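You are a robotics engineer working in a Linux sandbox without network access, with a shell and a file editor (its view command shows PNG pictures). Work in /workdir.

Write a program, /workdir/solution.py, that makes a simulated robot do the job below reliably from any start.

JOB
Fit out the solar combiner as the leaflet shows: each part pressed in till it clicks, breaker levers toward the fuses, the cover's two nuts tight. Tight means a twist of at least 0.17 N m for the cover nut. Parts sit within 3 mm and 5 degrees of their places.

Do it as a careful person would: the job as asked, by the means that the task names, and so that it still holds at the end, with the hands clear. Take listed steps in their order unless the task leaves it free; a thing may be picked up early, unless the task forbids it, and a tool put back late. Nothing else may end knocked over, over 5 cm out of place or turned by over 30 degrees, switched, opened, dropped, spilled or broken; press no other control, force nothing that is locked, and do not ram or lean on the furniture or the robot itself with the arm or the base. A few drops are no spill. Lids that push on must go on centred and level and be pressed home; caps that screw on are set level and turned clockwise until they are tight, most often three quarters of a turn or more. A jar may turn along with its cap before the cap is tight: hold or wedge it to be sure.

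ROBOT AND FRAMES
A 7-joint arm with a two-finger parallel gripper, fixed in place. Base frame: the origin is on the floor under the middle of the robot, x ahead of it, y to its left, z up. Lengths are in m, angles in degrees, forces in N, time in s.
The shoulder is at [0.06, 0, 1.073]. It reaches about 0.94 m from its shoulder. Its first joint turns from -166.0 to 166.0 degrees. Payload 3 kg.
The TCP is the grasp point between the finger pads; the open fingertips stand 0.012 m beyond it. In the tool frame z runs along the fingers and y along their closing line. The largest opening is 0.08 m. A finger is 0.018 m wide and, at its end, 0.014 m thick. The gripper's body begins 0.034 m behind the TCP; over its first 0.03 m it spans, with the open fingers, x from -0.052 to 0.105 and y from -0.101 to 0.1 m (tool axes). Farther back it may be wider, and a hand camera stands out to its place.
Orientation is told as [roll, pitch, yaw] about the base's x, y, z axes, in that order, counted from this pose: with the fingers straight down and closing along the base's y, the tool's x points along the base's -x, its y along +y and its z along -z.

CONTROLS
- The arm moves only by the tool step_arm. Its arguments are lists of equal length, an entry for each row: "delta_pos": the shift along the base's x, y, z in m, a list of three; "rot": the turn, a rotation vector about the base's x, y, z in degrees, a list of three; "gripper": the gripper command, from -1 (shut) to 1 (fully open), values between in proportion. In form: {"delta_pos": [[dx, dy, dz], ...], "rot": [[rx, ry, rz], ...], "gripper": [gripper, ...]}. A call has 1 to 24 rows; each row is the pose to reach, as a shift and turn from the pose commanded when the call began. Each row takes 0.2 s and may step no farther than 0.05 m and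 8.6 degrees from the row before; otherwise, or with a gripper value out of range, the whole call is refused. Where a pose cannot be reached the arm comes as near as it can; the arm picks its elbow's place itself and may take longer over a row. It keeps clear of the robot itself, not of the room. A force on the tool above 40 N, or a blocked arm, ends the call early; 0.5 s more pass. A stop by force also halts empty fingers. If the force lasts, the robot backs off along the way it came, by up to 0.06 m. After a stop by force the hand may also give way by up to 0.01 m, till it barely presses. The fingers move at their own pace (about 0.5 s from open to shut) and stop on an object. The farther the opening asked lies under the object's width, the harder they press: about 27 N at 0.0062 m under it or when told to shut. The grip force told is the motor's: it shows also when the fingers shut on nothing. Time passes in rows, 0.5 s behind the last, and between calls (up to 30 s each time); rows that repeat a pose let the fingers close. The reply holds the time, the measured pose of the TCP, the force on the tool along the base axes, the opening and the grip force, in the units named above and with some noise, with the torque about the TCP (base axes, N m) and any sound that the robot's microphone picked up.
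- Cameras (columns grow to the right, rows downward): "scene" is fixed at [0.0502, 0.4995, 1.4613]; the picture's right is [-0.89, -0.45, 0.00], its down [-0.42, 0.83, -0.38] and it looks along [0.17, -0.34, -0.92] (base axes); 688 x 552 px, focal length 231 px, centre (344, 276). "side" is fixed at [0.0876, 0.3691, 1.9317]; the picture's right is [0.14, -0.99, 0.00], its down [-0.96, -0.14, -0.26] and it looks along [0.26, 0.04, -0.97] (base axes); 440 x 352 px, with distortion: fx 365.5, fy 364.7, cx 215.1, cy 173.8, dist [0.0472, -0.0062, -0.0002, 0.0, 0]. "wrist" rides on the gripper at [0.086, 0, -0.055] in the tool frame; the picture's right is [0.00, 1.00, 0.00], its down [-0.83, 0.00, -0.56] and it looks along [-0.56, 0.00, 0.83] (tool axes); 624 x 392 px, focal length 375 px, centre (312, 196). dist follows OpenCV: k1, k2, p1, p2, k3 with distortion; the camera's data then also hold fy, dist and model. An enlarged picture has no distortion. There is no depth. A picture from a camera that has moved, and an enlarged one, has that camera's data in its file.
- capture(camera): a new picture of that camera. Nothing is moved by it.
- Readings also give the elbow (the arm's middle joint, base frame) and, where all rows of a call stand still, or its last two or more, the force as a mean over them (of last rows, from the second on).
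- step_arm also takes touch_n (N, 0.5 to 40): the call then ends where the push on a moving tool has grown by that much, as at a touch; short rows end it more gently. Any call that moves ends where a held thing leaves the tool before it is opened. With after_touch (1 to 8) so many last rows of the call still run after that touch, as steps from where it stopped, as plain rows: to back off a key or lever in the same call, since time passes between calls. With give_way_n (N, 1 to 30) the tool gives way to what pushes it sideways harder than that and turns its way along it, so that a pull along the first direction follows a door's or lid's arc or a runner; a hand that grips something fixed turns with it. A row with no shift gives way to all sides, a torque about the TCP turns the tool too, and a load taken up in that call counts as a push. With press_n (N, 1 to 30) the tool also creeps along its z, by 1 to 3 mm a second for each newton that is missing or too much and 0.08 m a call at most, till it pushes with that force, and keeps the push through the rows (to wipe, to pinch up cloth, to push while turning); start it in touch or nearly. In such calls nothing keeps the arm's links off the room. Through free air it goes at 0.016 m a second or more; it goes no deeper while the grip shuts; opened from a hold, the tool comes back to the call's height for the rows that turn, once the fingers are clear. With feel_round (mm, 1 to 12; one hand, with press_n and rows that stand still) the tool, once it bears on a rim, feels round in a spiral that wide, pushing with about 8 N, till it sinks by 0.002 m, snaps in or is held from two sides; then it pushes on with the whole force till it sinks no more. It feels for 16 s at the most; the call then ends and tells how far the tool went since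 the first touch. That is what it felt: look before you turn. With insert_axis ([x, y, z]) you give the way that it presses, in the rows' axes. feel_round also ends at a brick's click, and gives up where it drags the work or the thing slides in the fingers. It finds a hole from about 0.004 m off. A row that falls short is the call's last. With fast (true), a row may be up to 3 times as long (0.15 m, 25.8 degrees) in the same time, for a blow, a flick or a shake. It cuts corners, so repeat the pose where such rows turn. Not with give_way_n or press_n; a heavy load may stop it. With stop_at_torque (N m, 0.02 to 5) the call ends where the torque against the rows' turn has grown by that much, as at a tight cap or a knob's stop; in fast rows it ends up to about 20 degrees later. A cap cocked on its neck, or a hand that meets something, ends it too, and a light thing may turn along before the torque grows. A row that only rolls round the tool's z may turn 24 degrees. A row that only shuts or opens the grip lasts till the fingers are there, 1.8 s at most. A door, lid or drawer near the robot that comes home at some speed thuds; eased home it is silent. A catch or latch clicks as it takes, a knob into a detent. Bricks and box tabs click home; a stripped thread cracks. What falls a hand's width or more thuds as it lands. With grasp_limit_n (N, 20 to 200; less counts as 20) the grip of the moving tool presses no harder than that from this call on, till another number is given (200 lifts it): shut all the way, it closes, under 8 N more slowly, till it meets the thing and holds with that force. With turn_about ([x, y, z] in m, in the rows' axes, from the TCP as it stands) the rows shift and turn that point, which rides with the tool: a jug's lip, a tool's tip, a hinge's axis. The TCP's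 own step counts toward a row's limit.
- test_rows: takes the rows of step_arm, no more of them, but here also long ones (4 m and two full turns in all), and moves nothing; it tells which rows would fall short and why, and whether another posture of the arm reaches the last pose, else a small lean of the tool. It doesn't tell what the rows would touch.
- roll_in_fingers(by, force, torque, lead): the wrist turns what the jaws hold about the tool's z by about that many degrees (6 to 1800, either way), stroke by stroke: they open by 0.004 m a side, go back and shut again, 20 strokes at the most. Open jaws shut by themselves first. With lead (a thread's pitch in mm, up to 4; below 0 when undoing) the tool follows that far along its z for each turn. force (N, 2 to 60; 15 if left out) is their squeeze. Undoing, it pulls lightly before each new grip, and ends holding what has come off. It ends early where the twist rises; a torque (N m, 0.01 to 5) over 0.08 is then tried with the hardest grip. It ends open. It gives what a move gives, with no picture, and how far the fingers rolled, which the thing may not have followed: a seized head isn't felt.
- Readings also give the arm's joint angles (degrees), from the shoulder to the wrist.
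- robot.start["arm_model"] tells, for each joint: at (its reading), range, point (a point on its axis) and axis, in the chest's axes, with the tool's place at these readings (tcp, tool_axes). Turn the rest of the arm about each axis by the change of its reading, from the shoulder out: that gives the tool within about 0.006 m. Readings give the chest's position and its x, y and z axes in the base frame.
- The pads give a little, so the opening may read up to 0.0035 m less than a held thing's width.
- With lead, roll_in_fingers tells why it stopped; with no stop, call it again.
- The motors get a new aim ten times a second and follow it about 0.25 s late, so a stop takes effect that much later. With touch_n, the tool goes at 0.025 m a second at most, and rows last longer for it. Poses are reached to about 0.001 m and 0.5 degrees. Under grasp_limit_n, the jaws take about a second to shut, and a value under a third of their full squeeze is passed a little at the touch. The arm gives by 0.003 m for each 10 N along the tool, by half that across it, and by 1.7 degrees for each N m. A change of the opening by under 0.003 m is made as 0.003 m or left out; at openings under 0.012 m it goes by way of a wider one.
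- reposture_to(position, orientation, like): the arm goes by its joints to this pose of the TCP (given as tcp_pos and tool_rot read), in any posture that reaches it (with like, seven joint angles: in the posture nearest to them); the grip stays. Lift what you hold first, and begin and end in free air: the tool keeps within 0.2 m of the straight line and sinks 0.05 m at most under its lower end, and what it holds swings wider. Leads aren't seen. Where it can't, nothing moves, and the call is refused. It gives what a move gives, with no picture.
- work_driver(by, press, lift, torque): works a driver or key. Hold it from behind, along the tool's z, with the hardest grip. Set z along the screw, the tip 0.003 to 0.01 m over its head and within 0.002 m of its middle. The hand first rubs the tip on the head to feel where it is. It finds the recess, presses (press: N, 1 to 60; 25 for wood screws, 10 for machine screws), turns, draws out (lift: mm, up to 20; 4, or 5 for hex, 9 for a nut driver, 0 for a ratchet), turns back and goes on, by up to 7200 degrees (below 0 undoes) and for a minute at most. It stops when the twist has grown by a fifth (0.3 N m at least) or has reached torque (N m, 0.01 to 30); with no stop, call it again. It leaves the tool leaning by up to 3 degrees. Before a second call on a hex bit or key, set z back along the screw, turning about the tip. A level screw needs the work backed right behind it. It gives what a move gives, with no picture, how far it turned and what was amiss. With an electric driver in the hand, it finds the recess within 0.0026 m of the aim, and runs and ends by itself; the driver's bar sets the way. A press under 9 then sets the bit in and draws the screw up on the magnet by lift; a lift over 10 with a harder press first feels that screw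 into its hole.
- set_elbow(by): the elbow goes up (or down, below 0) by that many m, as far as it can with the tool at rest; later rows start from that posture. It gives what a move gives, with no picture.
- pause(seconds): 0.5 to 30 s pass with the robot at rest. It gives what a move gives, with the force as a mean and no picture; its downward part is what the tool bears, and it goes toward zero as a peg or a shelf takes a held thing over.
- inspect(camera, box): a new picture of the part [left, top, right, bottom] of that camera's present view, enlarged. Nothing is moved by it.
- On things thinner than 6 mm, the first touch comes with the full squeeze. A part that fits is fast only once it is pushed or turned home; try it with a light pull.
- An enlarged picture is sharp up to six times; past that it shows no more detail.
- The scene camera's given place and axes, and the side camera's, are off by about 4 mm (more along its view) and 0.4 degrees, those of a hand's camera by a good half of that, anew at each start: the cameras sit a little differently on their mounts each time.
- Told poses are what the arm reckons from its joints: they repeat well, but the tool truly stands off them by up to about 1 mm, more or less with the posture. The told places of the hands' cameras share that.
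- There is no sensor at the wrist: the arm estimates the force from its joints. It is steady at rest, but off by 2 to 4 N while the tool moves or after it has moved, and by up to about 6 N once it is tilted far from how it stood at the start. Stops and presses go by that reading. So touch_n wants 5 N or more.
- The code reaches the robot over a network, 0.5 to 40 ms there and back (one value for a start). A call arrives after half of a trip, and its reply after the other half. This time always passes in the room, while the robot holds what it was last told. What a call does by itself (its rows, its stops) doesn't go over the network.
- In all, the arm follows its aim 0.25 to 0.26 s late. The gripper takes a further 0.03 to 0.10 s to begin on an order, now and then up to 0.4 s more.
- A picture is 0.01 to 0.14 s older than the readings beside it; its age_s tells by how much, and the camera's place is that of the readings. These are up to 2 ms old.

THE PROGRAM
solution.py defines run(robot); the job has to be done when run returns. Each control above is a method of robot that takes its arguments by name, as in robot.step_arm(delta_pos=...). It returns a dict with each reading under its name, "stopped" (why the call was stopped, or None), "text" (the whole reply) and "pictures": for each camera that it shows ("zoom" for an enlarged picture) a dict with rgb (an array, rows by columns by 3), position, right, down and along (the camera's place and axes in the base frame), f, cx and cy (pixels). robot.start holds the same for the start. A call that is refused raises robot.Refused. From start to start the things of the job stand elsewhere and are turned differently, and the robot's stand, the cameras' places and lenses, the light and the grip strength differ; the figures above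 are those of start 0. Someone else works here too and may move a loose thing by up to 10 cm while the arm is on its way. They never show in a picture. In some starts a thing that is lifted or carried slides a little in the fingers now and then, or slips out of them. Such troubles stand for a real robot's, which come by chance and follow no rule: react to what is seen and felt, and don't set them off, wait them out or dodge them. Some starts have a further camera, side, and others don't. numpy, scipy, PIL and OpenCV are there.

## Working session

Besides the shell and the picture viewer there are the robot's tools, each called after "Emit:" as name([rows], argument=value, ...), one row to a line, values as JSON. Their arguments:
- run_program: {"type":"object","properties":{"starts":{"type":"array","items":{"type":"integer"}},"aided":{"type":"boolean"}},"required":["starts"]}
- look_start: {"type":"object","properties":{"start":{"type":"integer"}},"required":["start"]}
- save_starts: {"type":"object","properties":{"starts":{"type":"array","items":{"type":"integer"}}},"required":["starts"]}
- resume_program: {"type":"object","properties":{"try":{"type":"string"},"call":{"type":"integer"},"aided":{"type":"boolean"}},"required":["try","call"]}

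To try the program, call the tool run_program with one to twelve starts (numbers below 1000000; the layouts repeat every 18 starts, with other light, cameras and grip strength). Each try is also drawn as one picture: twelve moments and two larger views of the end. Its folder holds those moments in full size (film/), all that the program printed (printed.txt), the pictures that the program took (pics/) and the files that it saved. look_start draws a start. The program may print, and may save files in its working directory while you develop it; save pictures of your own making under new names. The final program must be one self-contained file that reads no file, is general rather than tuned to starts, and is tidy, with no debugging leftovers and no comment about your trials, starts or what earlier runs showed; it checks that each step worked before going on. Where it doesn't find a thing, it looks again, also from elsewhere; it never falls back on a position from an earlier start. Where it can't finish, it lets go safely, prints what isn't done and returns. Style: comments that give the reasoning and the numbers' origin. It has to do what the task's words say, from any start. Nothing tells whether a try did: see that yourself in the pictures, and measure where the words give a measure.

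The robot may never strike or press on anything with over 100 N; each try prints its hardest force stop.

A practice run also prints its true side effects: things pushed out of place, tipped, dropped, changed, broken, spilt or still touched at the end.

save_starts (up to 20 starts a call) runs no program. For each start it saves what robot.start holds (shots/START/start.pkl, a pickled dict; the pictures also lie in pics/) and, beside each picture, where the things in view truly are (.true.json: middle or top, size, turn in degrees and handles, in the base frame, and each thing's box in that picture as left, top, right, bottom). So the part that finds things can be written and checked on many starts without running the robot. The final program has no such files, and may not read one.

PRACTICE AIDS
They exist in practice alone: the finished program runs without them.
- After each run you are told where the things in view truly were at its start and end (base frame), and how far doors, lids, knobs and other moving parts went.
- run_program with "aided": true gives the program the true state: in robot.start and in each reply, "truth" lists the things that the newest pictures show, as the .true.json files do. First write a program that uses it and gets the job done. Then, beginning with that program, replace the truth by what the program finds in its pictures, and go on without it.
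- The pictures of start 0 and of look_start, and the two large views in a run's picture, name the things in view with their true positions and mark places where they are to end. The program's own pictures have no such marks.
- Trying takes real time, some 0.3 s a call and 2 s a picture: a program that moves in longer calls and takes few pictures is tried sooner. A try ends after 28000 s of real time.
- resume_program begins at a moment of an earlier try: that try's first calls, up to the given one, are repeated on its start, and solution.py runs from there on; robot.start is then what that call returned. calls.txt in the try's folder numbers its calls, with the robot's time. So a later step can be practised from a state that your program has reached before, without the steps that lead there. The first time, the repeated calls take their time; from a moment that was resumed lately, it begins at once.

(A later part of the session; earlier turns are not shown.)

```bash
cd /workdir && ls && wc -l src/*.py && cat build.sh && cat src/a_head.py src/b_kin.py src/c_shape.py
```

```text
ba.py
ba2.py
ba3.py
boxes0.pkl
build.sh
cal.pkl
ds.py
dv.py
lib.py
mont.py
pics
q12.pkl
runs
rv.py
shots
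solution.py
src
start0
t1.py
t2.py
t3.py
t4.py
t5.py
t6.py
t7.py
t8.py
t9.py
truth.py
tune.py
v
   97 src/a_head.py
   73 src/b_kin.py
  126 src/c_shape.py
  156 src/d_models.py
   13 src/e1.py
   26 src/e2.py
   18 src/e3.py
  231 src/e_vision.py
  125 src/f_fit.py
  108 src/g_arm.py
  130 src/h_bench.py
  226 src/i_plan.py
   47 src/x_base.py
   26 src/x_dev.py
 1402 total
#!/bin/sh
# lib.py: library only (offline use); solution.py: library + extra files given
cd /workdir
cat src/[a-w]_*.py > lib.py
cat src/[a-w]_*.py "$@" > solution.py
python3 -c "import ast;ast.parse(open('solution.py').read())"
"""Fits out the solar combiner in the leaflet's order.

Surge plugs (red, green, red), breakers, comb bar, fuses (blue, yellow, yellow,
blue), fuse guard, clear cover, cover nuts.

Everything is located by fitting edge models to the hand camera's pictures. Just
before a part goes in, part and box are measured in one picture, so the errors of
the camera and of the arm cancel and a slide in the fingers is allowed for.

Poses are 4 x 4 matrices. Lengths are in m (shapes are given in mm), angles in degrees.
"""
import functools
import itertools
import re

import cv2
import numpy as np
from scipy.spatial import ConvexHull
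from scipy.spatial.transform import Rotation

MM = 0.001
UP = np.array([0.0, 0.0, 1.0])
TABLE_Z = 0.740  # height of the bench top


class Trouble(Exception):
    """A step did not work out; the message says what was seen or felt."""


# ---------------------------------------------------------------- poses

def pose(position=(0, 0, 0), axes=np.eye(3)):
    out = np.eye(4)
    out[:3, :3], out[:3, 3] = axes, position
    return out


def shift(x=0.0, y=0.0, z=0.0):
    return pose((x, y, z))


def turn(axis, degrees):
    i, j = {'x': (1, 2), 'y': (2, 0), 'z': (0, 1)}[axis]
    out, c, s = np.eye(4), np.cos(np.radians(degrees)), np.sin(np.radians(degrees))
    out[i, i], out[i, j], out[j, i], out[j, j] = c, -s, s, c
    return out


def twist(v):
    """Pose from a shift (m) and a rotation vector (rad)."""
    return pose(v[:3], Rotation.from_rotvec(v[3:6]).as_matrix())


def inverse(p):
    return pose(-p[:3, :3].T @ p[:3, 3], p[:3, :3].T)


def apply(p, points):
    return np.asarray(points, float) @ p[:3, :3].T + p[:3, 3]


def heading(v):
    return float(np.degrees(np.arctan2(v[1], v[0])))


def wrap(degrees, period=360.0):
    return (degrees + period / 2) % period - period / 2


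def turn_between(a, b):
    """Rotation vector (degrees, base axes) that takes pose a to pose b."""
    return Rotation.from_matrix(b[:3, :3] @ a[:3, :3].T).as_rotvec(degrees=True)


def apart(a, b):
    """Distance and angle between two poses."""
    return float(np.linalg.norm(a[:3, 3] - b[:3, 3])), float(np.linalg.norm(turn_between(a, b)))


def raised(p, by):
    return shift(z=by) @ p


def at_height(p, z):
    return raised(p, z - p[2, 3])


FINGERS_DOWN = turn('y', 180)


def tool_pose(position, yaw, lean=0.0):
    """Fingers down. A lean above 0 lifts the camera's side, about the closing line."""
    return pose(position) @ turn('z', yaw) @ turn('y', lean) @ FINGERS_DOWN


def tool_yaw(p):
    return heading(p[:3, 1]) - 90


# ---------------------------------------------------------------- kinematics

class Chain:
    """The arm's joints as robot.start tells them; used to plan what can be reached."""

    def __init__(self, start):
        model = start['arm_model']
        chest = pose(start['chest position'], np.array(start['chest axes']).T)
        self.zero = np.array(model['at'], float)
        self.low, self.high = np.array(model['range'], float).T
        self.points = apply(chest, model['point'])
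        self.axes = np.array(model['axis']) @ chest[:3, :3].T
        self.axes /= np.linalg.norm(self.axes, axis=1)[:, None]
        self.tool = chest @ pose(model['tcp'], Rotation.from_matrix(np.array(model['tool_axes']).T).as_matrix())
        self.shoulder = self.points[0]
        self.skew = np.array([np.cross(np.eye(3), a) for a in self.axes])

    def forward(self, joints):
        """The tool's pose, and a point on and the axis of each joint."""
        angle = np.radians(joints - self.zero)[:, None, None]
        turns = np.eye(3) + np.sin(angle) * self.skew + (1 - np.cos(angle)) * (self.skew @ self.skew)
        axes, position = np.eye(3), np.zeros(3)
        points, lines = np.empty((7, 3)), np.empty((7, 3))
        for k in range(7):
            points[k], lines[k] = axes @ self.points[k] + position, axes @ self.axes[k]
            axes = axes @ turns[k]
            position = points[k] - axes @ self.points[k]
        return pose(position, axes) @ self.tool, points, lines

    def bearing(self, p):
        return heading(p[:3, 3] - self.shoulder)

    def solve(self, goal, spare=6.0):
        """Joint angles for a pose, elbow up and `spare` degrees inside each limit, or None."""
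        bearing = self.bearing(goal)
        roll = wrap(bearing - tool_yaw(goal) + 45) - 45  # the last joint's range is centred on -45
        joints = np.array([bearing, 25, 0, 100, 0, 55, roll], float)
        low, high = self.low + spare, self.high - spare
        low[3] = 36.0  # the elbow is straight at 27 degrees
        low[2], high[2] = -20.0, 20.0  # and it is to stay up
        for _ in range(25):
            now, points, lines = self.forward(joints)
            miss = np.r_[goal[:3, 3] - now[:3, 3], 0.3 * np.radians(turn_between(now, goal))]
            if np.linalg.norm(miss) < 3e-4:
                return joints
            jacobian = np.r_[np.cross(lines, now[:3, 3] - points).T, 0.3 * lines.T]
            jacobian[:, 2] *= 0.3  # swing the elbow sideways only where that is needed
            step = jacobian.T @ np.linalg.solve(jacobian @ jacobian.T + 2e-4 * np.eye(6), miss)
            step[2] *= 0.3
            step = np.degrees(step)
            joints = np.clip(joints + step * min(1.0, 25 / np.abs(step).max()), low, high)
        return None

    def arc(self, start, goal):
        """Poses along a swing round the shoulder, turning the hand the way that keeps its last joint in range."""
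        def polar(p):
            out = p[:3, 3] - self.shoulder
            bearing, yaw = heading(out), tool_yaw(p)
            tilt = Rotation.from_matrix((turn('z', -yaw) @ p @ FINGERS_DOWN)[:3, :3]).as_rotvec()
            return np.r_[np.hypot(*out[:2]), bearing, p[2, 3], wrap(yaw - bearing - 45) + 45, tilt]

        a, b = polar(start), polar(goal)
        distance, angle = apart(start, goal)
        for count in itertools.count(max(1, int(distance / 0.04), int(max(angle, abs(b[1] + b[3] - a[1] - a[3])) / 7))):
            poses = []
            for k in range(count + 1):
                radius, bearing, z, yaw, *tilt = a + (b - a) * k / count
                poses.append(shift(*self.shoulder[:2], z) @ turn('z', bearing) @ shift(radius)
                             @ turn('z', yaw) @ twist(np.r_[0, 0, 0, tilt]) @ FINGERS_DOWN)
            if (np.max([apart(p, q) for p, q in zip(poses, poses[1:])], axis=0) < (0.04, 7.0)).all():
                return poses[1:]


# ---------------------------------------------------------------- shapes

def block(x, y, z, colour=None, bevel=(0, 0)):
    """A block from its three ranges; bevel cuts its lower and its upper rim."""
    rings = [(z[0], bevel[0]), (z[0] + bevel[0], 0), (z[1] - bevel[1], 0), (z[1], bevel[1])]
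    return [(a, b, h) for h, cut in rings for a in (x[0] + cut, x[1] - cut) for b in (y[0] + cut, y[1] - cut)], colour


def round_bar(diameter, span, colour=None, centre=(0, 0), axis='z'):
    angles = np.arange(24) * np.pi / 12
    ring = np.c_[np.cos(angles), np.sin(angles)] * diameter / 2 + centre
    return [(a, b, h) if axis == 'z' else (a, h, b) for h in span for a, b in ring], colour


def joined(first, second):
    """The convex solid that spans two others."""
    return first[0] + second[0], first[1]


def patch(x, y, z, colour=None, facing=UP):
    """A printed rectangle: a range along two axes, one number along the axis that it faces."""
    a, b, c, d = itertools.product(*(v if np.ndim(v) else (v,) for v in (x, y, z)))
    return np.array([a, b, d, c], float), colour, np.array(facing, float)


def disc(diameter, x, y, z, colour=None):
    return np.array(round_bar(diameter, (z,), centre=(x, y))[0])[::2], colour, UP


class Shape:
    """Convex solids and flat prints, with samples along their edges and on their coloured faces."""

    def __init__(self, solids, prints=(), spacing=2.5, solid_edges=True):
        self.planes, self.solids, rows, self.coats = [], [], [], {}
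        for corners, colour in solids:
            hull = ConvexHull(np.unique(np.array(corners, float), axis=0) * MM)
            self.planes.append(np.unique(hull.equations.round(6), axis=0))
            self.solids.append(hull.points[hull.vertices])
            for face, others in enumerate(hull.neighbors if solid_edges else ()):
                n1 = hull.equations[face, :3]
                self._coat(colour, hull.points[hull.simplices[face]], n1)
                for k, other in enumerate(others):
                    n2 = hull.equations[other, :3]
                    if face < other and n1 @ n2 < 0.999:
                        a, b = hull.points[np.delete(hull.simplices[face], k)]
                        rows += self._along(a, b, n1, n2, n1 @ n2 < 0.8, spacing)
        for corners, colour, normal in prints:
            for a, b in zip(corners * MM, np.roll(corners, -1, 0) * MM):
                rows += self._along(a, b, normal, normal, True, spacing)
                self._coat(colour, np.array([a, b, corners.mean(0) * MM]), normal)
        self.point, self.tangent, self.n1, self.n2, self.crease = (
            [np.array(column) for column in zip(*rows)] if rows else [None] * 5)
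        self.coats = {colour: [np.array(column) for column in zip(*spots)] for colour, spots in self.coats.items()}
        self.parts = {colour: np.concatenate([part[0] for part in (*solids, *prints) if part[1] == colour]) * MM
                      for colour in self.coats}
        self.corners = np.concatenate(self.solids)
        self.firsts = np.cumsum([0] + [len(s) for s in self.solids[:-1]])
        self.low, self.high = self.corners.min(0), self.corners.max(0)
        self.middle, self.radius = (self.low + self.high) / 2, np.linalg.norm(self.high - self.low) / 2

    @staticmethod
    def _along(a, b, n1, n2, crease, spacing):
        length = np.linalg.norm(b - a)
        count = int(round(length / (spacing * MM))) or int(length > MM)
        return [(a + (b - a) * (k + 1) / (count + 1), (b - a) / length, n1, n2, crease) for k in range(count)]

    def _coat(self, colour, triangle, normal):
        area = np.linalg.norm(np.cross(triangle[1] - triangle[0], triangle[2] - triangle[0])) / 2
        if colour and area > 4 * MM * MM:
            n = int(np.clip(np.sqrt(area) / (7 * MM), 0, 4))
            shares = np.array([(i, j, n - i - j) for i in range(n + 1) for j in range(n + 1 - i)]) + 0.6
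            spots = shares @ triangle / (n + 1.8)
            self.coats.setdefault(colour, []).extend((p, normal * area / len(spots)) for p in spots)

    def distance(self, points):
        """How far points (own frame) lie outside; never more than the true distance."""
        return np.min([(points @ p[:, :3].T + p[:, 3]).max(1) for p in self.planes], axis=0)

    def hides(self, points, eye, grown=-0.3 * MM):
        """Which lines of sight (own frame) pass through the shape."""
        hidden, sight = np.zeros(len(points), bool), eye - points
        nearest = np.clip(((self.middle - points) * sight).sum(1) / (sight ** 2).sum(1), 0, 1)
        near = np.linalg.norm(points + nearest[:, None] * sight - self.middle, axis=1) < self.radius + 3 * MM
        for p in self.planes if near.any() else ():
            depth, rate = points[near] @ p[:, :3].T + p[:, 3] - grown, sight[near] @ p[:, :3].T
            when = -depth / np.where(np.abs(rate) < 1e-12, 1e-12, rate)
            enter, leave = np.where(rate < 0, when, 0).max(1), np.where(rate >= 0, when, 1).min(1)
            hidden[near] |= np.maximum(enter, 0) < np.minimum(leave, 1)
        return hidden

    def edges(self, at, eye):
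        """Indices of the edge samples that show from `eye`: outline, creases and prints."""
        eye = apply(inverse(at), eye)
        sight = eye - self.point
        sight /= np.linalg.norm(sight, axis=1)[:, None]
        c1, c2 = (sight * self.n1).sum(1), (sight * self.n2).sum(1)
        index = np.flatnonzero((c1 * c2 < 0) | (self.crease & (np.minimum(c1, c2) > 0.12)))
        return index[~self.hides(self.point[index], eye)]

    def faces(self, at, eye):
        """For each colour: the points of that colour that show from `eye`, and the area that each stands for."""
        own_eye = apply(inverse(at), eye)
        for colour, (points, areas) in self.coats.items():
            sight = own_eye - points
            weight = (sight * areas).sum(1) / np.linalg.norm(sight, axis=1)
            seen = weight > 0
            seen[seen] = ~self.hides(points[seen], own_eye)
            yield colour, apply(at, points[seen]), weight[seen]


def gap(first, first_at, second, second_at):
    """The clearance between two shapes, from their extents along separating axes; never more than it truly is."""
    between = inverse(first_at) @ second_at
    rough = np.linalg.norm(apply(between, second.middle) - first.middle) - first.radius - second.radius
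    if rough > 0.03:
        return rough
    own, other = np.eye(3), between[:3, :3].T
    axes = np.r_[own, other, np.cross(own[:, None], other).reshape(9, 3), [apply(between, second.middle) * (1, 1, 0)]]
    length = np.linalg.norm(axes, axis=1)
    axes = axes[length > 0.01] / length[length > 0.01, None]
    a, b = first.corners @ axes.T, apply(between, second.corners) @ axes.T
    ahead = np.minimum.reduceat(b, second.firsts) - np.maximum.reduceat(a, first.firsts)[:, None]
    behind = np.minimum.reduceat(a, first.firsts)[:, None] - np.maximum.reduceat(b, second.firsts)
    return float(np.maximum(ahead, behind).max(2).min())
```

```bash
cd /workdir && cat src/d_models.py src/g_arm.py
```

```text
# ---------------------------------------------------------------- the kit
# All sizes were measured in calibrated close-up pictures.
# The box's frame: origin on the bench under its middle, x toward the breakers, y to the rear.

FLOOR = 16.3  # the floor of the pockets, which is also the level of the colour marks
POCKET_Y, CLIP_Y = 40.0, -52.0
PLUG_POCKETS = (('red plug', -67.0), ('green plug', -45.5), ('red plug', -24.0))
BREAKER_POCKETS = (24.0, 45.5, 67.0)
FUSE_CLIPS = (('blue fuse', -48.0), ('yellow fuse', -16.0), ('yellow fuse', 16.0), ('blue fuse', 48.0))
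POSTS = (-103.0, 103.0)
POST_TOP, STUD_TOP, RIM_TOP = 95.5, 106.0, 33.0


def both(half):
    return -half, half


def _box():
    marks = [(x, CLIP_Y, 12.2, 24.2, kind.split()[0]) for kind, x in FUSE_CLIPS]
    marks += [(x, 8, 16.2, 10.2, kind.split()[0]) for kind, x in PLUG_POCKETS]
    pockets = [x for _, x in PLUG_POCKETS] + list(BREAKER_POCKETS)
    marks += [(x, POCKET_Y + dy, 6.2, 8.2, 'copper') for x in pockets for dy in both(13)]
    prints = [patch((x - w / 2, x + w / 2), (y - d / 2, y + d / 2), FLOOR, colour) for x, y, w, d, colour in marks]
    solids = [block(both(124), span, (0, RIM_TOP)) for span in ((-101, -93), (93, 101))]
    solids += [block(span, both(101), (0, RIM_TOP)) for span in ((-124, -116), (116, 124))]
    solids += [block(both(136), both(12), (0, 5)), block(both(60), (-113, -100), (0, 24))]  # fixing tabs, cable glands
    solids += [round_bar(16, (0, POST_TOP), centre=(x, 0)) for x in POSTS]
    solids += [round_bar(6, (POST_TOP, STUD_TOP), centre=(x, 0)) for x in POSTS]
    for centre, half in ((-45.5, 23), (45.5, 39.5)):  # the pockets' walls
        y, z = (POCKET_Y - half - 1.5, POCKET_Y + half + 1.5), (0, FLOOR + 11)
        solids += [block((x - 1.5, x + 1.5), y, z) for x in centre + 21.5 * np.arange(-1.5, 2)]
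        solids += [block((centre - 33, centre + 33), (e - 1, e + 1), z) for e in (POCKET_Y - half, POCKET_Y + half)]
    solids += [block(both(60), span, (0, FLOOR + 19)) for span in ((-81, -67), (-37, -23))]  # the rows of clips
    solids += [block(both(116), both(93), (0, FLOOR - 0.5))]
    return Shape(solids, prints, solid_edges=False)


BOX = _box()


class Kind:
    """A sort of loose thing.

    sign: the colour that gives it away, about how wide that patch is and where its middle lies (mm).
    rests: the ways it can lie, likeliest first, each with the turn about the vertical after which it looks the same.
    holds: the line along which the fingers close, the width there and where the pads' middle goes (mm).
    bulk: the room that it takes up, where that is more than what shows in pictures.
    """

    def __init__(self, name, shape, sign, rests, holds=(), bulk=None):
        self.name, self.shape, self.bulk = name, shape, bulk or shape
        self.sign, self.sign_at = (sign[0], sign[1] * MM), np.array(sign[2]) * MM
        self.rests = rests
        self.holds = [(np.array(line), width * MM, np.array(point) * MM) for line, width, point in holds]

    def resting(self, rest, position, yaw):
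        """The pose in which it lies with its middle above `position`."""
        at = turn('z', yaw) @ rest
        middle = apply(at, self.shape.middle)
        return pose(np.asarray(position) - (middle[0], middle[1], apply(at, self.bulk.corners)[:, 2].min())) @ at

    def levelled(self, at, floor):
        """The pose next to `at` in which one of its axes is vertical and it stands on the floor."""
        axis = at[:3, np.abs(at[2, :3]).argmax()]
        rest = twist(np.r_[0, 0, 0, np.cross(axis * np.sign(axis[2]), UP)]) @ pose(axes=at[:3, :3])
        return self.resting(rest, (*apply(at, self.shape.middle)[:2], floor), 0)


X, Y, Z = np.eye(3)
UPRIGHT, ON_LEFT, ON_RIGHT, ON_BACK = np.eye(4), turn('y', -90), turn('y', 90), turn('x', -90)


def _plug(colour):
    shape = Shape([block(both(9), both(22.5), (0, 54), colour)])
    rests = [(ON_LEFT, 180), (UPRIGHT, 180), (ON_BACK, 180)]
    holds = [(Y, 45, (0, 0, 43)), (Y, 45, (0, 0, 27)), (Z, 54, (0, 0, 27)), (X, 18, (0, 0, 43))]
    return Kind(colour + ' plug', shape, (colour, 22, (0, 0, 27)), rests, holds)


def _fuse(colour):
    solids = [round_bar(14.3, both(15.5), colour, axis='y')]
    solids += [round_bar(14.3, span, 'plain', axis='y') for span in ((-25.5, -15.5), (15.5, 25.5))]
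    return Kind(colour + ' fuse', Shape(solids), (colour, 7, (0, 0, 0)), [(UPRIGHT, 180)], [(X, 14.3, (0, 0, 3))])


def _breaker():  # the lever is on its -y side, the hole for the comb on its +y side
    solids = [block(both(9), both(39), (0, 45.5), 'pale'), block(both(9), both(22.5), (45.5, 67.5), 'pale'),
              block(both(6), (-15.5, -6), (67.5, 74), 'blue')]
    rests = [(UPRIGHT, 360), (ON_LEFT, 360), (ON_RIGHT, 360)]
    holds = [(Y, 45, (0, 0, 59)), (X, 18, (0, 0, 57))]
    return Kind('breaker', Shape(solids, [disc(6.5, 0, 31, 45.5)]), ('blue', 7, (0, -11, 71)), rests, holds)


def _comb():
    solids = [block(both(29), both(6), (10, 23), 'dark'), block(both(9.75), both(5.5), (23, 43), 'dark')]
    solids += [round_bar(4, (0.5, 10), centre=(x, 0)) for x in (-21.5, 0, 21.5)]
    stripes = [patch(both(27.5), y, (11.3, 15.7), 'copper', (0, np.sign(y), 0)) for y in both(6)]
    holds = [(X, 19.5, (0, 0, 38)), (X, 58, (0, 0, 17))]
    return Kind('comb bar', Shape(solids, stripes, 2.0), ('dark', 12, (0, 0, 25)), [(ON_BACK, 360)], holds)


def _nut():
    shape = Shape([round_bar(15, (0, 10), 'dark'), round_bar(22, (10, 24), 'dark')])
    holds = [(turn('z', angle)[:3, 0], 22, (0, 0, 17)) for angle in range(0, 180, 30)]
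    return Kind('cover nut', shape, ('dark', 12, (0, 0, 15)), [(UPRIGHT, 0), (ON_BACK, 360)], holds)


def _guard():
    solids = [block(both(69), both(33), (0, 33), 'orange'), block(both(24.5), both(6), (33, 52), 'orange')]
    holds = [(Y, 12, (0, 0, 44)), (X, 49, (0, 0, 44))]
    return Kind('fuse guard', Shape(solids, spacing=4), ('orange', 60, (0, 0, 30)), [(UPRIGHT, 180)], holds)


def _cover():  # only its handle shows well
    handle = block(both(50), both(15), (75, 94.5))
    shape = Shape([handle], [patch(both(46), both(14), 94.5, 'yellow')], 3)
    bulk = Shape([handle, block(both(124), both(101), (0, 75))], solid_edges=False)
    return Kind('clear cover', shape, ('yellow', 36, (0, 0, 94.5)), [(UPRIGHT, 180)], [(Y, 30, (0, 0, 86))], bulk)


def _board():  # two tall ribs at one end; those between the fuses are low
    ribs = [block((x - 4, x + 4), both(29), (BOARD_TOP, 19)) for x in (76, 90)]
    shape = Shape([block(both(110), both(32), (0, BOARD_TOP), 'wood')], spacing=4)
    bulk = Shape([block(both(110), both(32), (0, 11))] + ribs, solid_edges=False)
    return Kind('fuse board', shape, ('wood', 90, (50, 0, BOARD_TOP)), [(UPRIGHT, 360)], bulk=bulk)


BOARD_TOP = 8.0
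KINDS = {kind.name: kind for kind in (_guard(), _cover(), _board(), _plug('red'), _plug('green'),
                                      _fuse('blue'), _fuse('yellow'), _breaker(), _nut(), _comb())}

# The leaflet leans back from its lower edge; in its frame y runs up the sheet and z stands out of it.
LEAFLET = Shape([block(both(210), (0, 328), (-6, 0))], solid_edges=False)
LEAFLET_LEAN = turn('x', 54)


class Step:
    """One part and its place in the box (mm).

    entry: how far above its seat it first meets the box. spins: the turns at which it fits.
    short: how far above its seat the fingers must let go, to push it home from above afterwards.
    """

    def __init__(self, name, place, entry, spins=(0, 180), short=0.0):
        self.kind, self.entry, self.short = KINDS[name], entry * MM, short * MM
        self.seats = [pose(np.array(place) * MM) @ turn('z', spin) for spin in spins]


STEPS = ([Step(name, (x, POCKET_Y, FLOOR), 12) for name, x in PLUG_POCKETS]
         + [Step('breaker', (x, POCKET_Y, FLOOR), 12, spins=(0,)) for x in BREAKER_POCKETS]
         + [Step('comb bar', (BREAKER_POCKETS[1], POCKET_Y + 31, FLOOR + 35.5), 10, short=4)]
         + [Step(name, (x, CLIP_Y, FLOOR + 10), 16) for name, x in FUSE_CLIPS]
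         + [Step('fuse guard', (0, CLIP_Y, 8), 28), Step('clear cover', (0, 0, 23), 12)]
         + [Step('cover nut', (x, 0, 98), 9, spins=range(0, 360, 30)) for x in POSTS])


# ---------------------------------------------------------------- the arm

OPEN = 0.080
CAMERA = pose((0.086, 0, -0.055), np.array([[0, 1, 0], [-0.8267, 0, -0.5627], [-0.5627, 0, 0.8267]]).T)
WRIST_SIZE = np.array([624.0, 392.0])
WRIST_FOCUS = 375.0


PAD_MIDDLE = 3 * MM  # beyond the TCP


@functools.lru_cache(None)
def _fingers(opening_mm):
    solids = []
    for side in both(1):
        def span(a, b):
            return sorted((side * (opening_mm / 2 + a), side * (opening_mm / 2 + b)))
        solids += [block(both(9), span(0, 14.5), (-6, 12)),  # pad, slanting shank and root
                   joined(block(both(9.5), span(7, 15), (-6, -5)), block(both(10.5), span(16, 26), (-24, -23))),
                   block(both(10.5), span(10, 26), (-35, -23))]
    return Shape(solids, solid_edges=False)


def fingers(opening):
    return _fingers(round(opening / MM))


# The rest of the hand in the tool frame: palm, housing, a block on one side, the camera and its bracket, the wrist.
BODY = Shape([block(both(19), both(101), (-64, -34)), block(both(32), both(104), (-104, -60)),
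              block((-52, -19), both(16), (-81, -45)), block((72, 105), both(14), (-85, -48)),
              block((19, 72), both(14), (-85, -55)), block(both(35), (-80, 103), (-140, -104)),
              round_bar(96, (-270, -104))], solid_edges=False)


class Arm:
    """Moves, grips and pictures, in terms of poses."""

    def __init__(self, robot):
        self.robot, self.chain = robot, Chain(robot.start)
        self.opening, self.mount, self.grey, self.clicked = OPEN, np.eye(4), None, False
        self.note(robot.start)

    def note(self, reply):
        self.reply = reply
        axes = Rotation.from_euler('xyz', reply['tool_rot'], degrees=True).as_matrix()
        self.pose = pose(reply['tcp_pos'], axes) @ FINGERS_DOWN
        self.width, self.force = reply['width'], np.array(reply['ft_force'])
        self.joints = np.array(reply['joint angles'])
        self.clicked |= 'click' in reply['text']
        return reply

    def follow(self, poses, **options):
        """Runs rows through these poses. Returns why it was stopped, or None.

        Rows count from the pose last commanded. Taking the measured pose for it
        also takes out the arm's standing error.
        """
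        for first in range(0, len(poses), 20):  # 20 rows turn by less than half a turn
            rows = poses[first:first + 20]
            reply = self.note(self.robot.step_arm(
                delta_pos=[(p[:3, 3] - self.pose[:3, 3]).tolist() for p in rows],
                rot=[turn_between(self.pose, p).tolist() for p in rows],
                gripper=[2 * self.opening / OPEN - 1] * len(rows), **options))
            if reply['stopped']:
                return reply['stopped']
            if apart(self.pose, rows[-1])[0] > 8 * MM or apart(self.pose, rows[-1])[1] > 1.5:
                if first + 20 < len(poses):
                    return 'the arm fell short'
        return None

    @staticmethod
    def line(start, goal, step=0.04, turn_step=7.0):
        distance, angle = apart(start, goal)
        count = max(1, int(np.ceil(max(distance / step, angle / turn_step))))
        v = np.radians(turn_between(start, goal))
        return [pose(start[:3, 3] + (goal[:3, 3] - start[:3, 3]) * k / count,
                     Rotation.from_rotvec(v * k / count).as_matrix() @ start[:3, :3]) for k in range(1, count + 1)]

    def move(self, goal, step=0.04, turn_step=7.0, **options):
        """A straight move, `step` m in each 0.2 s."""
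        return self.follow(self.line(self.pose, goal, step, turn_step), **options)

    def set_opening(self, width, **options):
        self.opening = float(np.clip(width, 0, OPEN))
        return self.follow([self.pose], **options)

    def picture(self, points=None, margin=0.01):
        """A hand-camera picture; with points, enlarged to just take them in."""
        zoom = None
        if points is not None:
            local = apply(inverse(self.pose @ CAMERA @ self.mount), points)
            pixels = local[:, :2] / np.maximum(local[:, 2:], 0.02) * WRIST_FOCUS + WRIST_SIZE / 2
            edge = margin * WRIST_FOCUS / max(local[:, 2].mean(), 0.02)
            low, high = np.clip(pixels.min(0) - edge, 0, WRIST_SIZE), np.clip(pixels.max(0) + edge, 0, WRIST_SIZE)
            share = max(((high - low) / WRIST_SIZE).max(), 1 / 5)
            if share < 0.85:
                low = np.clip((low + high - share * WRIST_SIZE) / 2, 0, (1 - share) * WRIST_SIZE)
                zoom = np.r_[low, np.minimum(low + share * WRIST_SIZE, WRIST_SIZE)].tolist()
        reply = self.robot.inspect(camera='wrist', box=zoom) if zoom else self.robot.capture(camera='wrist')
        return Picture(next(iter(reply['pictures'].values())), self.mount, self.grey, [(fingers(self.width), self.pose)])

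    @staticmethod
    def viewpoint(target, yaw, distance, lean):
        """The tool pose from which the camera has `target` in the middle of its picture."""
        camera = tool_pose((0, 0, 0), yaw, lean) @ CAMERA
        return tool_pose(np.asarray(target) - camera[:3, 3] - distance * camera[:3, 2], yaw, lean)
```

```bash
cd /workdir && cat src/i_plan.py t9.py
```

```text
# ---------------------------------------------------------------- planning

# Leans of the hand. Near the bench, the block beside the fingers allows 50 degrees one way and the
# camera 40 the other way. Together they make the quarter turn that stands a lying part up.
LEANS = (0, -10, 10, -20, 20, -30, 30, -40, 50)
HOVER = 0.075  # far enough off for the camera to have the part in the middle of its picture
ROOM = 4 * MM  # least clearance of the hand; the fingers' places are known better, and need 1 mm


class Grasp:
    """grip: the part's pose in the tool frame. opening: that of the fingers on their way to it."""

    def __init__(self, grip, width, opening, cost):
        self.grip, self.width, self.opening, self.cost = grip, width, opening, cost

    def tool(self, at):
        return at @ inverse(self.grip)


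def backed_off(tool, by):
    """Half way between straight up and back along the fingers."""
    way = UP - tool[:3, 2]
    return pose(by * way / np.linalg.norm(way)) @ tool


def lean_of(tool):
    return float(np.degrees(np.arctan2(tool[2, 0], -tool[2, 2])))


def lowest(shape, at):
    return float((shape.corners @ at[2, :3]).min() + at[2, 3] - TABLE_Z)


class Planner:
    """Chooses grasps, resting places on the way, viewpoints and paths."""

    def __init__(self, chain, bench):
        self.chain, self.bench = chain, bench
        # The robot's own column, which the hand must not lean into.
        self.column = (Shape([round_bar(260, (0, 1250))], solid_edges=False), shift(*chain.shoulder[:2]))
        self.ground = [apply(bench.box, corner)[:2] for corner in BOX.corners]

    def obstacles(self, besides=None):
        return self.bench.obstacles(besides) + [self.column]

    @staticmethod
    def room(tool, opening, obstacles):
        """The hand's clearance from these obstacles."""
        tips = fingers(opening)
        return min(min(gap(BODY, tool, *other), gap(tips, tool, *other) + ROOM - MM) for other in obstacles)

    def strain(self, tool, obstacles):
        """How near the wrist is to the ends of its travel (0 to 1); None if the arm cannot hold this pose."""
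        joints = self.chain.solve(tool)
        if joints is None:
            return None
        _, points, _ = self.chain.forward(joints)
        forearm = np.linspace(points[5], points[3], 8)  # a link about 0.07 m in radius
        if forearm[:, 2].min() < TABLE_Z + 0.08 or any(shape.distance(apply(inverse(at), forearm)).min() < 0.075
                                                      for shape, at in obstacles if shape is not self.column[0]):
            return None
        return float(ramp(np.minimum(joints - self.chain.low, self.chain.high - joints)[4:].min(), 30, 5))

    def rate(self, tools, width, margins, obstacles):
        """Cost and opening for passing through these poses with the fingers as open as fits; None if none does."""
        for margin in margins:
            opening = min(OPEN, width + 2 * margin * MM)
            room = self.room(tools[0], opening, obstacles)
            if room >= ROOM:
                room = min([room] + [self.room(tool, opening, obstacles) for tool in tools[1:]])
            if room >= ROOM:
                strains = [self.strain(tool, obstacles) for tool in (tools[0], tools[-1])]
                if None in strains:
                    return None
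                return max(strains) + ramp(room, 15 * MM, ROOM) + (1 - margin / margins[0]), opening
        return None

    def grasps(self, kind, at, obstacles):
        """The ways to take a thing that lies at `at`, best first."""
        beneath = [(t.kind.bulk, t.at) for t in self.bench.things if t.kind.name == 'fuse board'
                   and gap(kind.bulk, at, t.kind.bulk, t.at) < 0] + [(kind.bulk, at)]
        found = []
        for line, width, point in kind.holds:
            line = at[:3, :3] @ line
            for side, lean in itertools.product(both(90), LEANS) if abs(line[2]) < 0.3 else ():
                tool = tool_pose(apply(at, point), heading(line) + side, lean) @ shift(z=-PAD_MIDDLE)
                tips, lift = fingers(width + 8 * MM), 0.0
                while lift < 7.5 * MM:  # a leaning hand holds a flat thing above its middle
                    lifted = raised(tool, lift)
                    lack = 1.3 * MM - min(lowest(tips, lifted), lowest(BODY, lifted) - MM,
                                          *(gap(tips, lifted, *other) for other in beneath))
                    if lack < 0:
                        break
                    lift += max(lack, 0.4 * MM)
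                if lift >= 7.5 * MM or gap(BODY, lifted, kind.bulk, at) < ROOM:
                    continue
                way = [backed_off(lifted, by) for by in (0, 0.02, 0.045, HOVER)]
                rated = self.rate(way, width, (11, 7, 4), obstacles)
                if rated:
                    found.append(Grasp(inverse(lifted) @ at, width, rated[1], rated[0] + abs(lean) / 25))
        return sorted(found, key=lambda grasp: grasp.cost)

    def putting(self, grasp, goal, obstacles):
        """Cost and opening for letting go of the part at `goal`; None if the hand cannot."""
        tool = grasp.tool(goal)
        if abs(tool[2, 1]) > 0.3 or not -46 < lean_of(tool) < 56:
            return None
        if lowest(BODY, tool) < 2 * MM or lowest(fingers(grasp.width), tool) < 0.5 * MM:
            return None
        rated = self.rate([raised(tool, by) for by in (0, 0.03, 0.09)], grasp.width, (5, 3, 1.6), obstacles)
        return rated and (rated[0] + abs(lean_of(tool)) / 12, rated[1])

    def best_move(self, grasps, goals, obstacles):
        """The cheapest grasp and goal that go together, as (cost, grasp, goal), or None."""
        best = None
        for grasp, goal in itertools.product(grasps, goals):
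            if best and grasp.cost >= best[0]:
                break
            rated = self.putting(grasp, goal, obstacles)
            if rated and (best is None or grasp.cost + rated[0] < best[0]):
                best = (grasp.cost + rated[0], grasp, goal)
        return best

    def free_spots(self, kind, near, obstacles, count=6):
        """Places to put a thing down: roomy, in easy reach, and between things that are known to be on the bench."""
        self.ground += [apply(t.at, t.kind.shape.middle)[:2] for t in self.bench.things if t.score > SURE]
        edges = ConvexHull(self.ground).equations
        grid = np.array(list(itertools.product(range(*BENCH_X, 15), range(*BENCH_Y, 15), [5]))) * MM
        spots = apply(self.bench.box, grid)
        spots = spots[(spots[:, :2] @ edges[:, :2].T + edges[:, 2]).max(1) < -0.02]
        room = np.min([shape.distance(apply(inverse(at), spots)) for shape, at in obstacles], axis=0)
        room -= np.hypot(*np.sort(kind.bulk.high - kind.bulk.low)[1:]) / 2
        reach = np.linalg.norm(spots[:, :2] - self.chain.shoulder[:2], axis=1)
        cost = (4 * ramp(room, 0.09, 0) + 2 * np.linalg.norm(spots - near, axis=1)
                + 3 * ramp(reach, 0.62, 0.80) + 3 * ramp(reach, 0.45, 0.30))
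        chosen = []
        for k in np.argsort(cost):
            if room[k] > 5 * MM and all(np.linalg.norm(spots[k] - other) > 0.07 for other in chosen):
                chosen.append(np.r_[spots[k, :2], TABLE_Z])
                if len(chosen) == count:
                    break
        return chosen

    def next_move(self, thing, seats):
        """How to take a thing and where to put it: in its seat if one move can do that, else on the bench,
        standing up or lying, so that the next move or the one after it can. Returns (grasp, goal) or None."""
        kind, obstacles = thing.kind, self.obstacles(thing)
        middle = apply(thing.at, kind.shape.middle)
        start = kind.levelled(thing.at, TABLE_Z)
        start = raised(start, middle[2] - apply(start, kind.shape.middle)[2])
        spots = self.free_spots(kind, middle, obstacles)

        def onward(at, stops):
            grasps = self.grasps(kind, at, obstacles)
            if not stops:
                return self.best_move(grasps, seats, obstacles)
            lying = pose(axes=at[:3, :3])
            rests = [lying] if at[2, 2] > 0.9 or stops > 1 else [lying, UPRIGHT] if kind.name == 'comb bar' else [UPRIGHT]
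            for spot, rest in itertools.product(spots if at is start else spots[:3], rests[:1]):
                goals = [kind.resting(rest, spot, yaw) for yaw in range(0, 360, 20)]
                moves = [move for move in (self.best_move(grasps, [goal], obstacles) for goal in goals) if move]
                options = []
                for move in sorted(moves, key=lambda move: move[0]):
                    rest_of_way = onward(move[2], stops - 1)
                    if rest_of_way:
                        options.append((move[0] + rest_of_way[0], *move[1:]))
                        if len(options) == (4 if stops == 1 and at is start else 1):
                            break
                if options:
                    return min(options, key=lambda move: move[0])
            return None

        for stops in range(3):
            move = onward(start, stops)
            if move:
                return move[1:]
        return None

    def viewpoint(self, target, distance, prefer=lambda eye: 0.0):
        """A pose within reach from which the camera sees `target` from well above. prefer: rates the camera's place."""
        bearing, obstacles, options = heading(target - self.chain.shoulder), self.obstacles(), []
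        for lean, swing in itertools.product((24, 12, 0, -12, -24), range(-90, 181, 30)):
            tool = Arm.viewpoint(target, bearing + swing, distance, lean)
            cost = abs(lean - 18) / 30 + abs(swing) / 150 - prefer((tool @ CAMERA)[:3, 3])
            options.append((cost, tool))
        for _, tool in sorted(options, key=lambda option: option[0]):
            if self.room(tool, OPEN, obstacles) > 0.02 and self.strain(tool, obstacles) is not None:
                return tool
        return None

    def path(self, start, goal, opening, load=None):
        """Up, across and down, no higher than gives hand and load 0.02 m of room. load: (shape, grip)."""
        obstacles = self.obstacles()

        def room(tool):
            least = min(self.room(tool, opening, obstacles), lowest(BODY, tool), lowest(fingers(opening), tool))
            if load:
                at = tool @ load[1]
                least = min(least, lowest(load[0], at), *(gap(load[0], at, *other) for other in obstacles))
            return least

        best = (-1.0, None)
        for height in np.arange(min(start[2, 3], goal[2, 3]), TABLE_Z + 0.42, 0.02):
            a, b = (at_height(p, max(p[2, 3], height)) for p in (start, goal))
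            least = min(room(a), room(b))
            if least > best[0]:
                across = self.across(a, b)
                least = min(least, *map(room, across))
            if least > best[0]:
                best = (least + MM, [p for p in Arm.line(start, a) if a[2, 3] > start[2, 3] + MM] + across
                        + [p for p in Arm.line(b, goal, 0.025) if b[2, 3] > goal[2, 3] + MM])
            if least > 0.02:
                break
        return best[1]

    def across(self, start, goal):
        """A swing round the shoulder; by way of an upright hand in easy reach where the arm cannot follow it."""
        poses = self.chain.arc(start, goal)
        if all(self.chain.solve(p, spare=2.0) is not None for p in poses[1:-1:3]):
            return poses
        middle = poses[len(poses) // 2]
        via = shift(*self.chain.shoulder[:2], middle[2, 3]) @ turn('z', self.chain.bearing(middle)) @ shift(0.55)
        via = tool_pose(via[:3, 3], tool_yaw(middle))
        return self.chain.arc(start, via) + self.chain.arc(via, goal)
# offline planning over all layouts with true poses
from t4 import *
def bench_from_truth(s):
    D=survey(s); box,mount,g=cal[s]
    P=[Picture(p,mount,g,[(fingers(p['width']),toolof(p))]) for p in D['pics']]
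    B=Bench(box); B.leaflet=spot_leaflet(P[3:],box)[1]
    T=truth(s)
    F=[t for t in T if 'string' in t['name']]
    for t in T:
        n=NM.get(t['name'],t['name'])
        if n not in KINDS or n=='fuse board': continue
        K=KINDS[n]; rest=K.rests[0][0]; c=np.array(t['centre']); z=TABLE_Z+(.008 if 'string' in t['name'] else 0)
        if 'plug' in n or 'comb' in n:
            best=max(((B.measure(K,K.resting(rest,(*c[:2],z),t['yaw']+d),P[3:]) or (None,0),d) for d in (0,90,180,270)),key=lambda r:r[0][1])
            at=K.resting(rest,(*c[:2],z),t['yaw']+best[1]+(180*FLIP if 'plug' in n else 0))
        else: at=K.resting(rest,(*c[:2],z),t['yaw'])
        B.things.append(Thing(K,at,.8))
    c=np.mean([t['centre'] for t in F],0)+turn('z',F[0]['yaw'])[:3,0]*.025
    B.things.append(Thing(KINDS['fuse board'],pose((*c[:2],TABLE_Z))@turn('z',F[0]['yaw']),.8))
    return B
FLIP=int(sys.argv[1])
for s in map(int,sys.argv[2:]):
    B=bench_from_truth(s); PL=Planner(Chain(start(s)),B); out=[]; t0=time.time()
    for st in STEPS:
        c=[t for t in B.things if t.kind is st.kind]
        if not c: out.append(st.kind.name+' none'); continue
        th=c[0]; seats=[raised(B.box@x,st.short) for x in st.seats]; txt=st.kind.name.split()[-1][:4]+':'
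        for k in range(4):
            mv=PL.next_move(th,seats)
            if not mv: txt+='FAIL'; break
            g,goal=mv; txt+=f'{lean_of(g.tool(th.at)):.0f}>{lean_of(g.tool(goal)):.0f} '.replace('-0','0').replace('0>0 ','.') if 0 else f'{round(lean_of(g.tool(th.at)))}>{round(lean_of(g.tool(goal)))},'
            th.at=goal
            if any(goal is x for x in seats): break
        B.things.remove(th); th.at=B.box@st.seats[0]; B.fitted.append(th)
        if not txt.endswith(':0>0,'): out.append(txt)
    print(s,f'{time.time()-t0:.0f}s',' '.join(out),flush=True)
```

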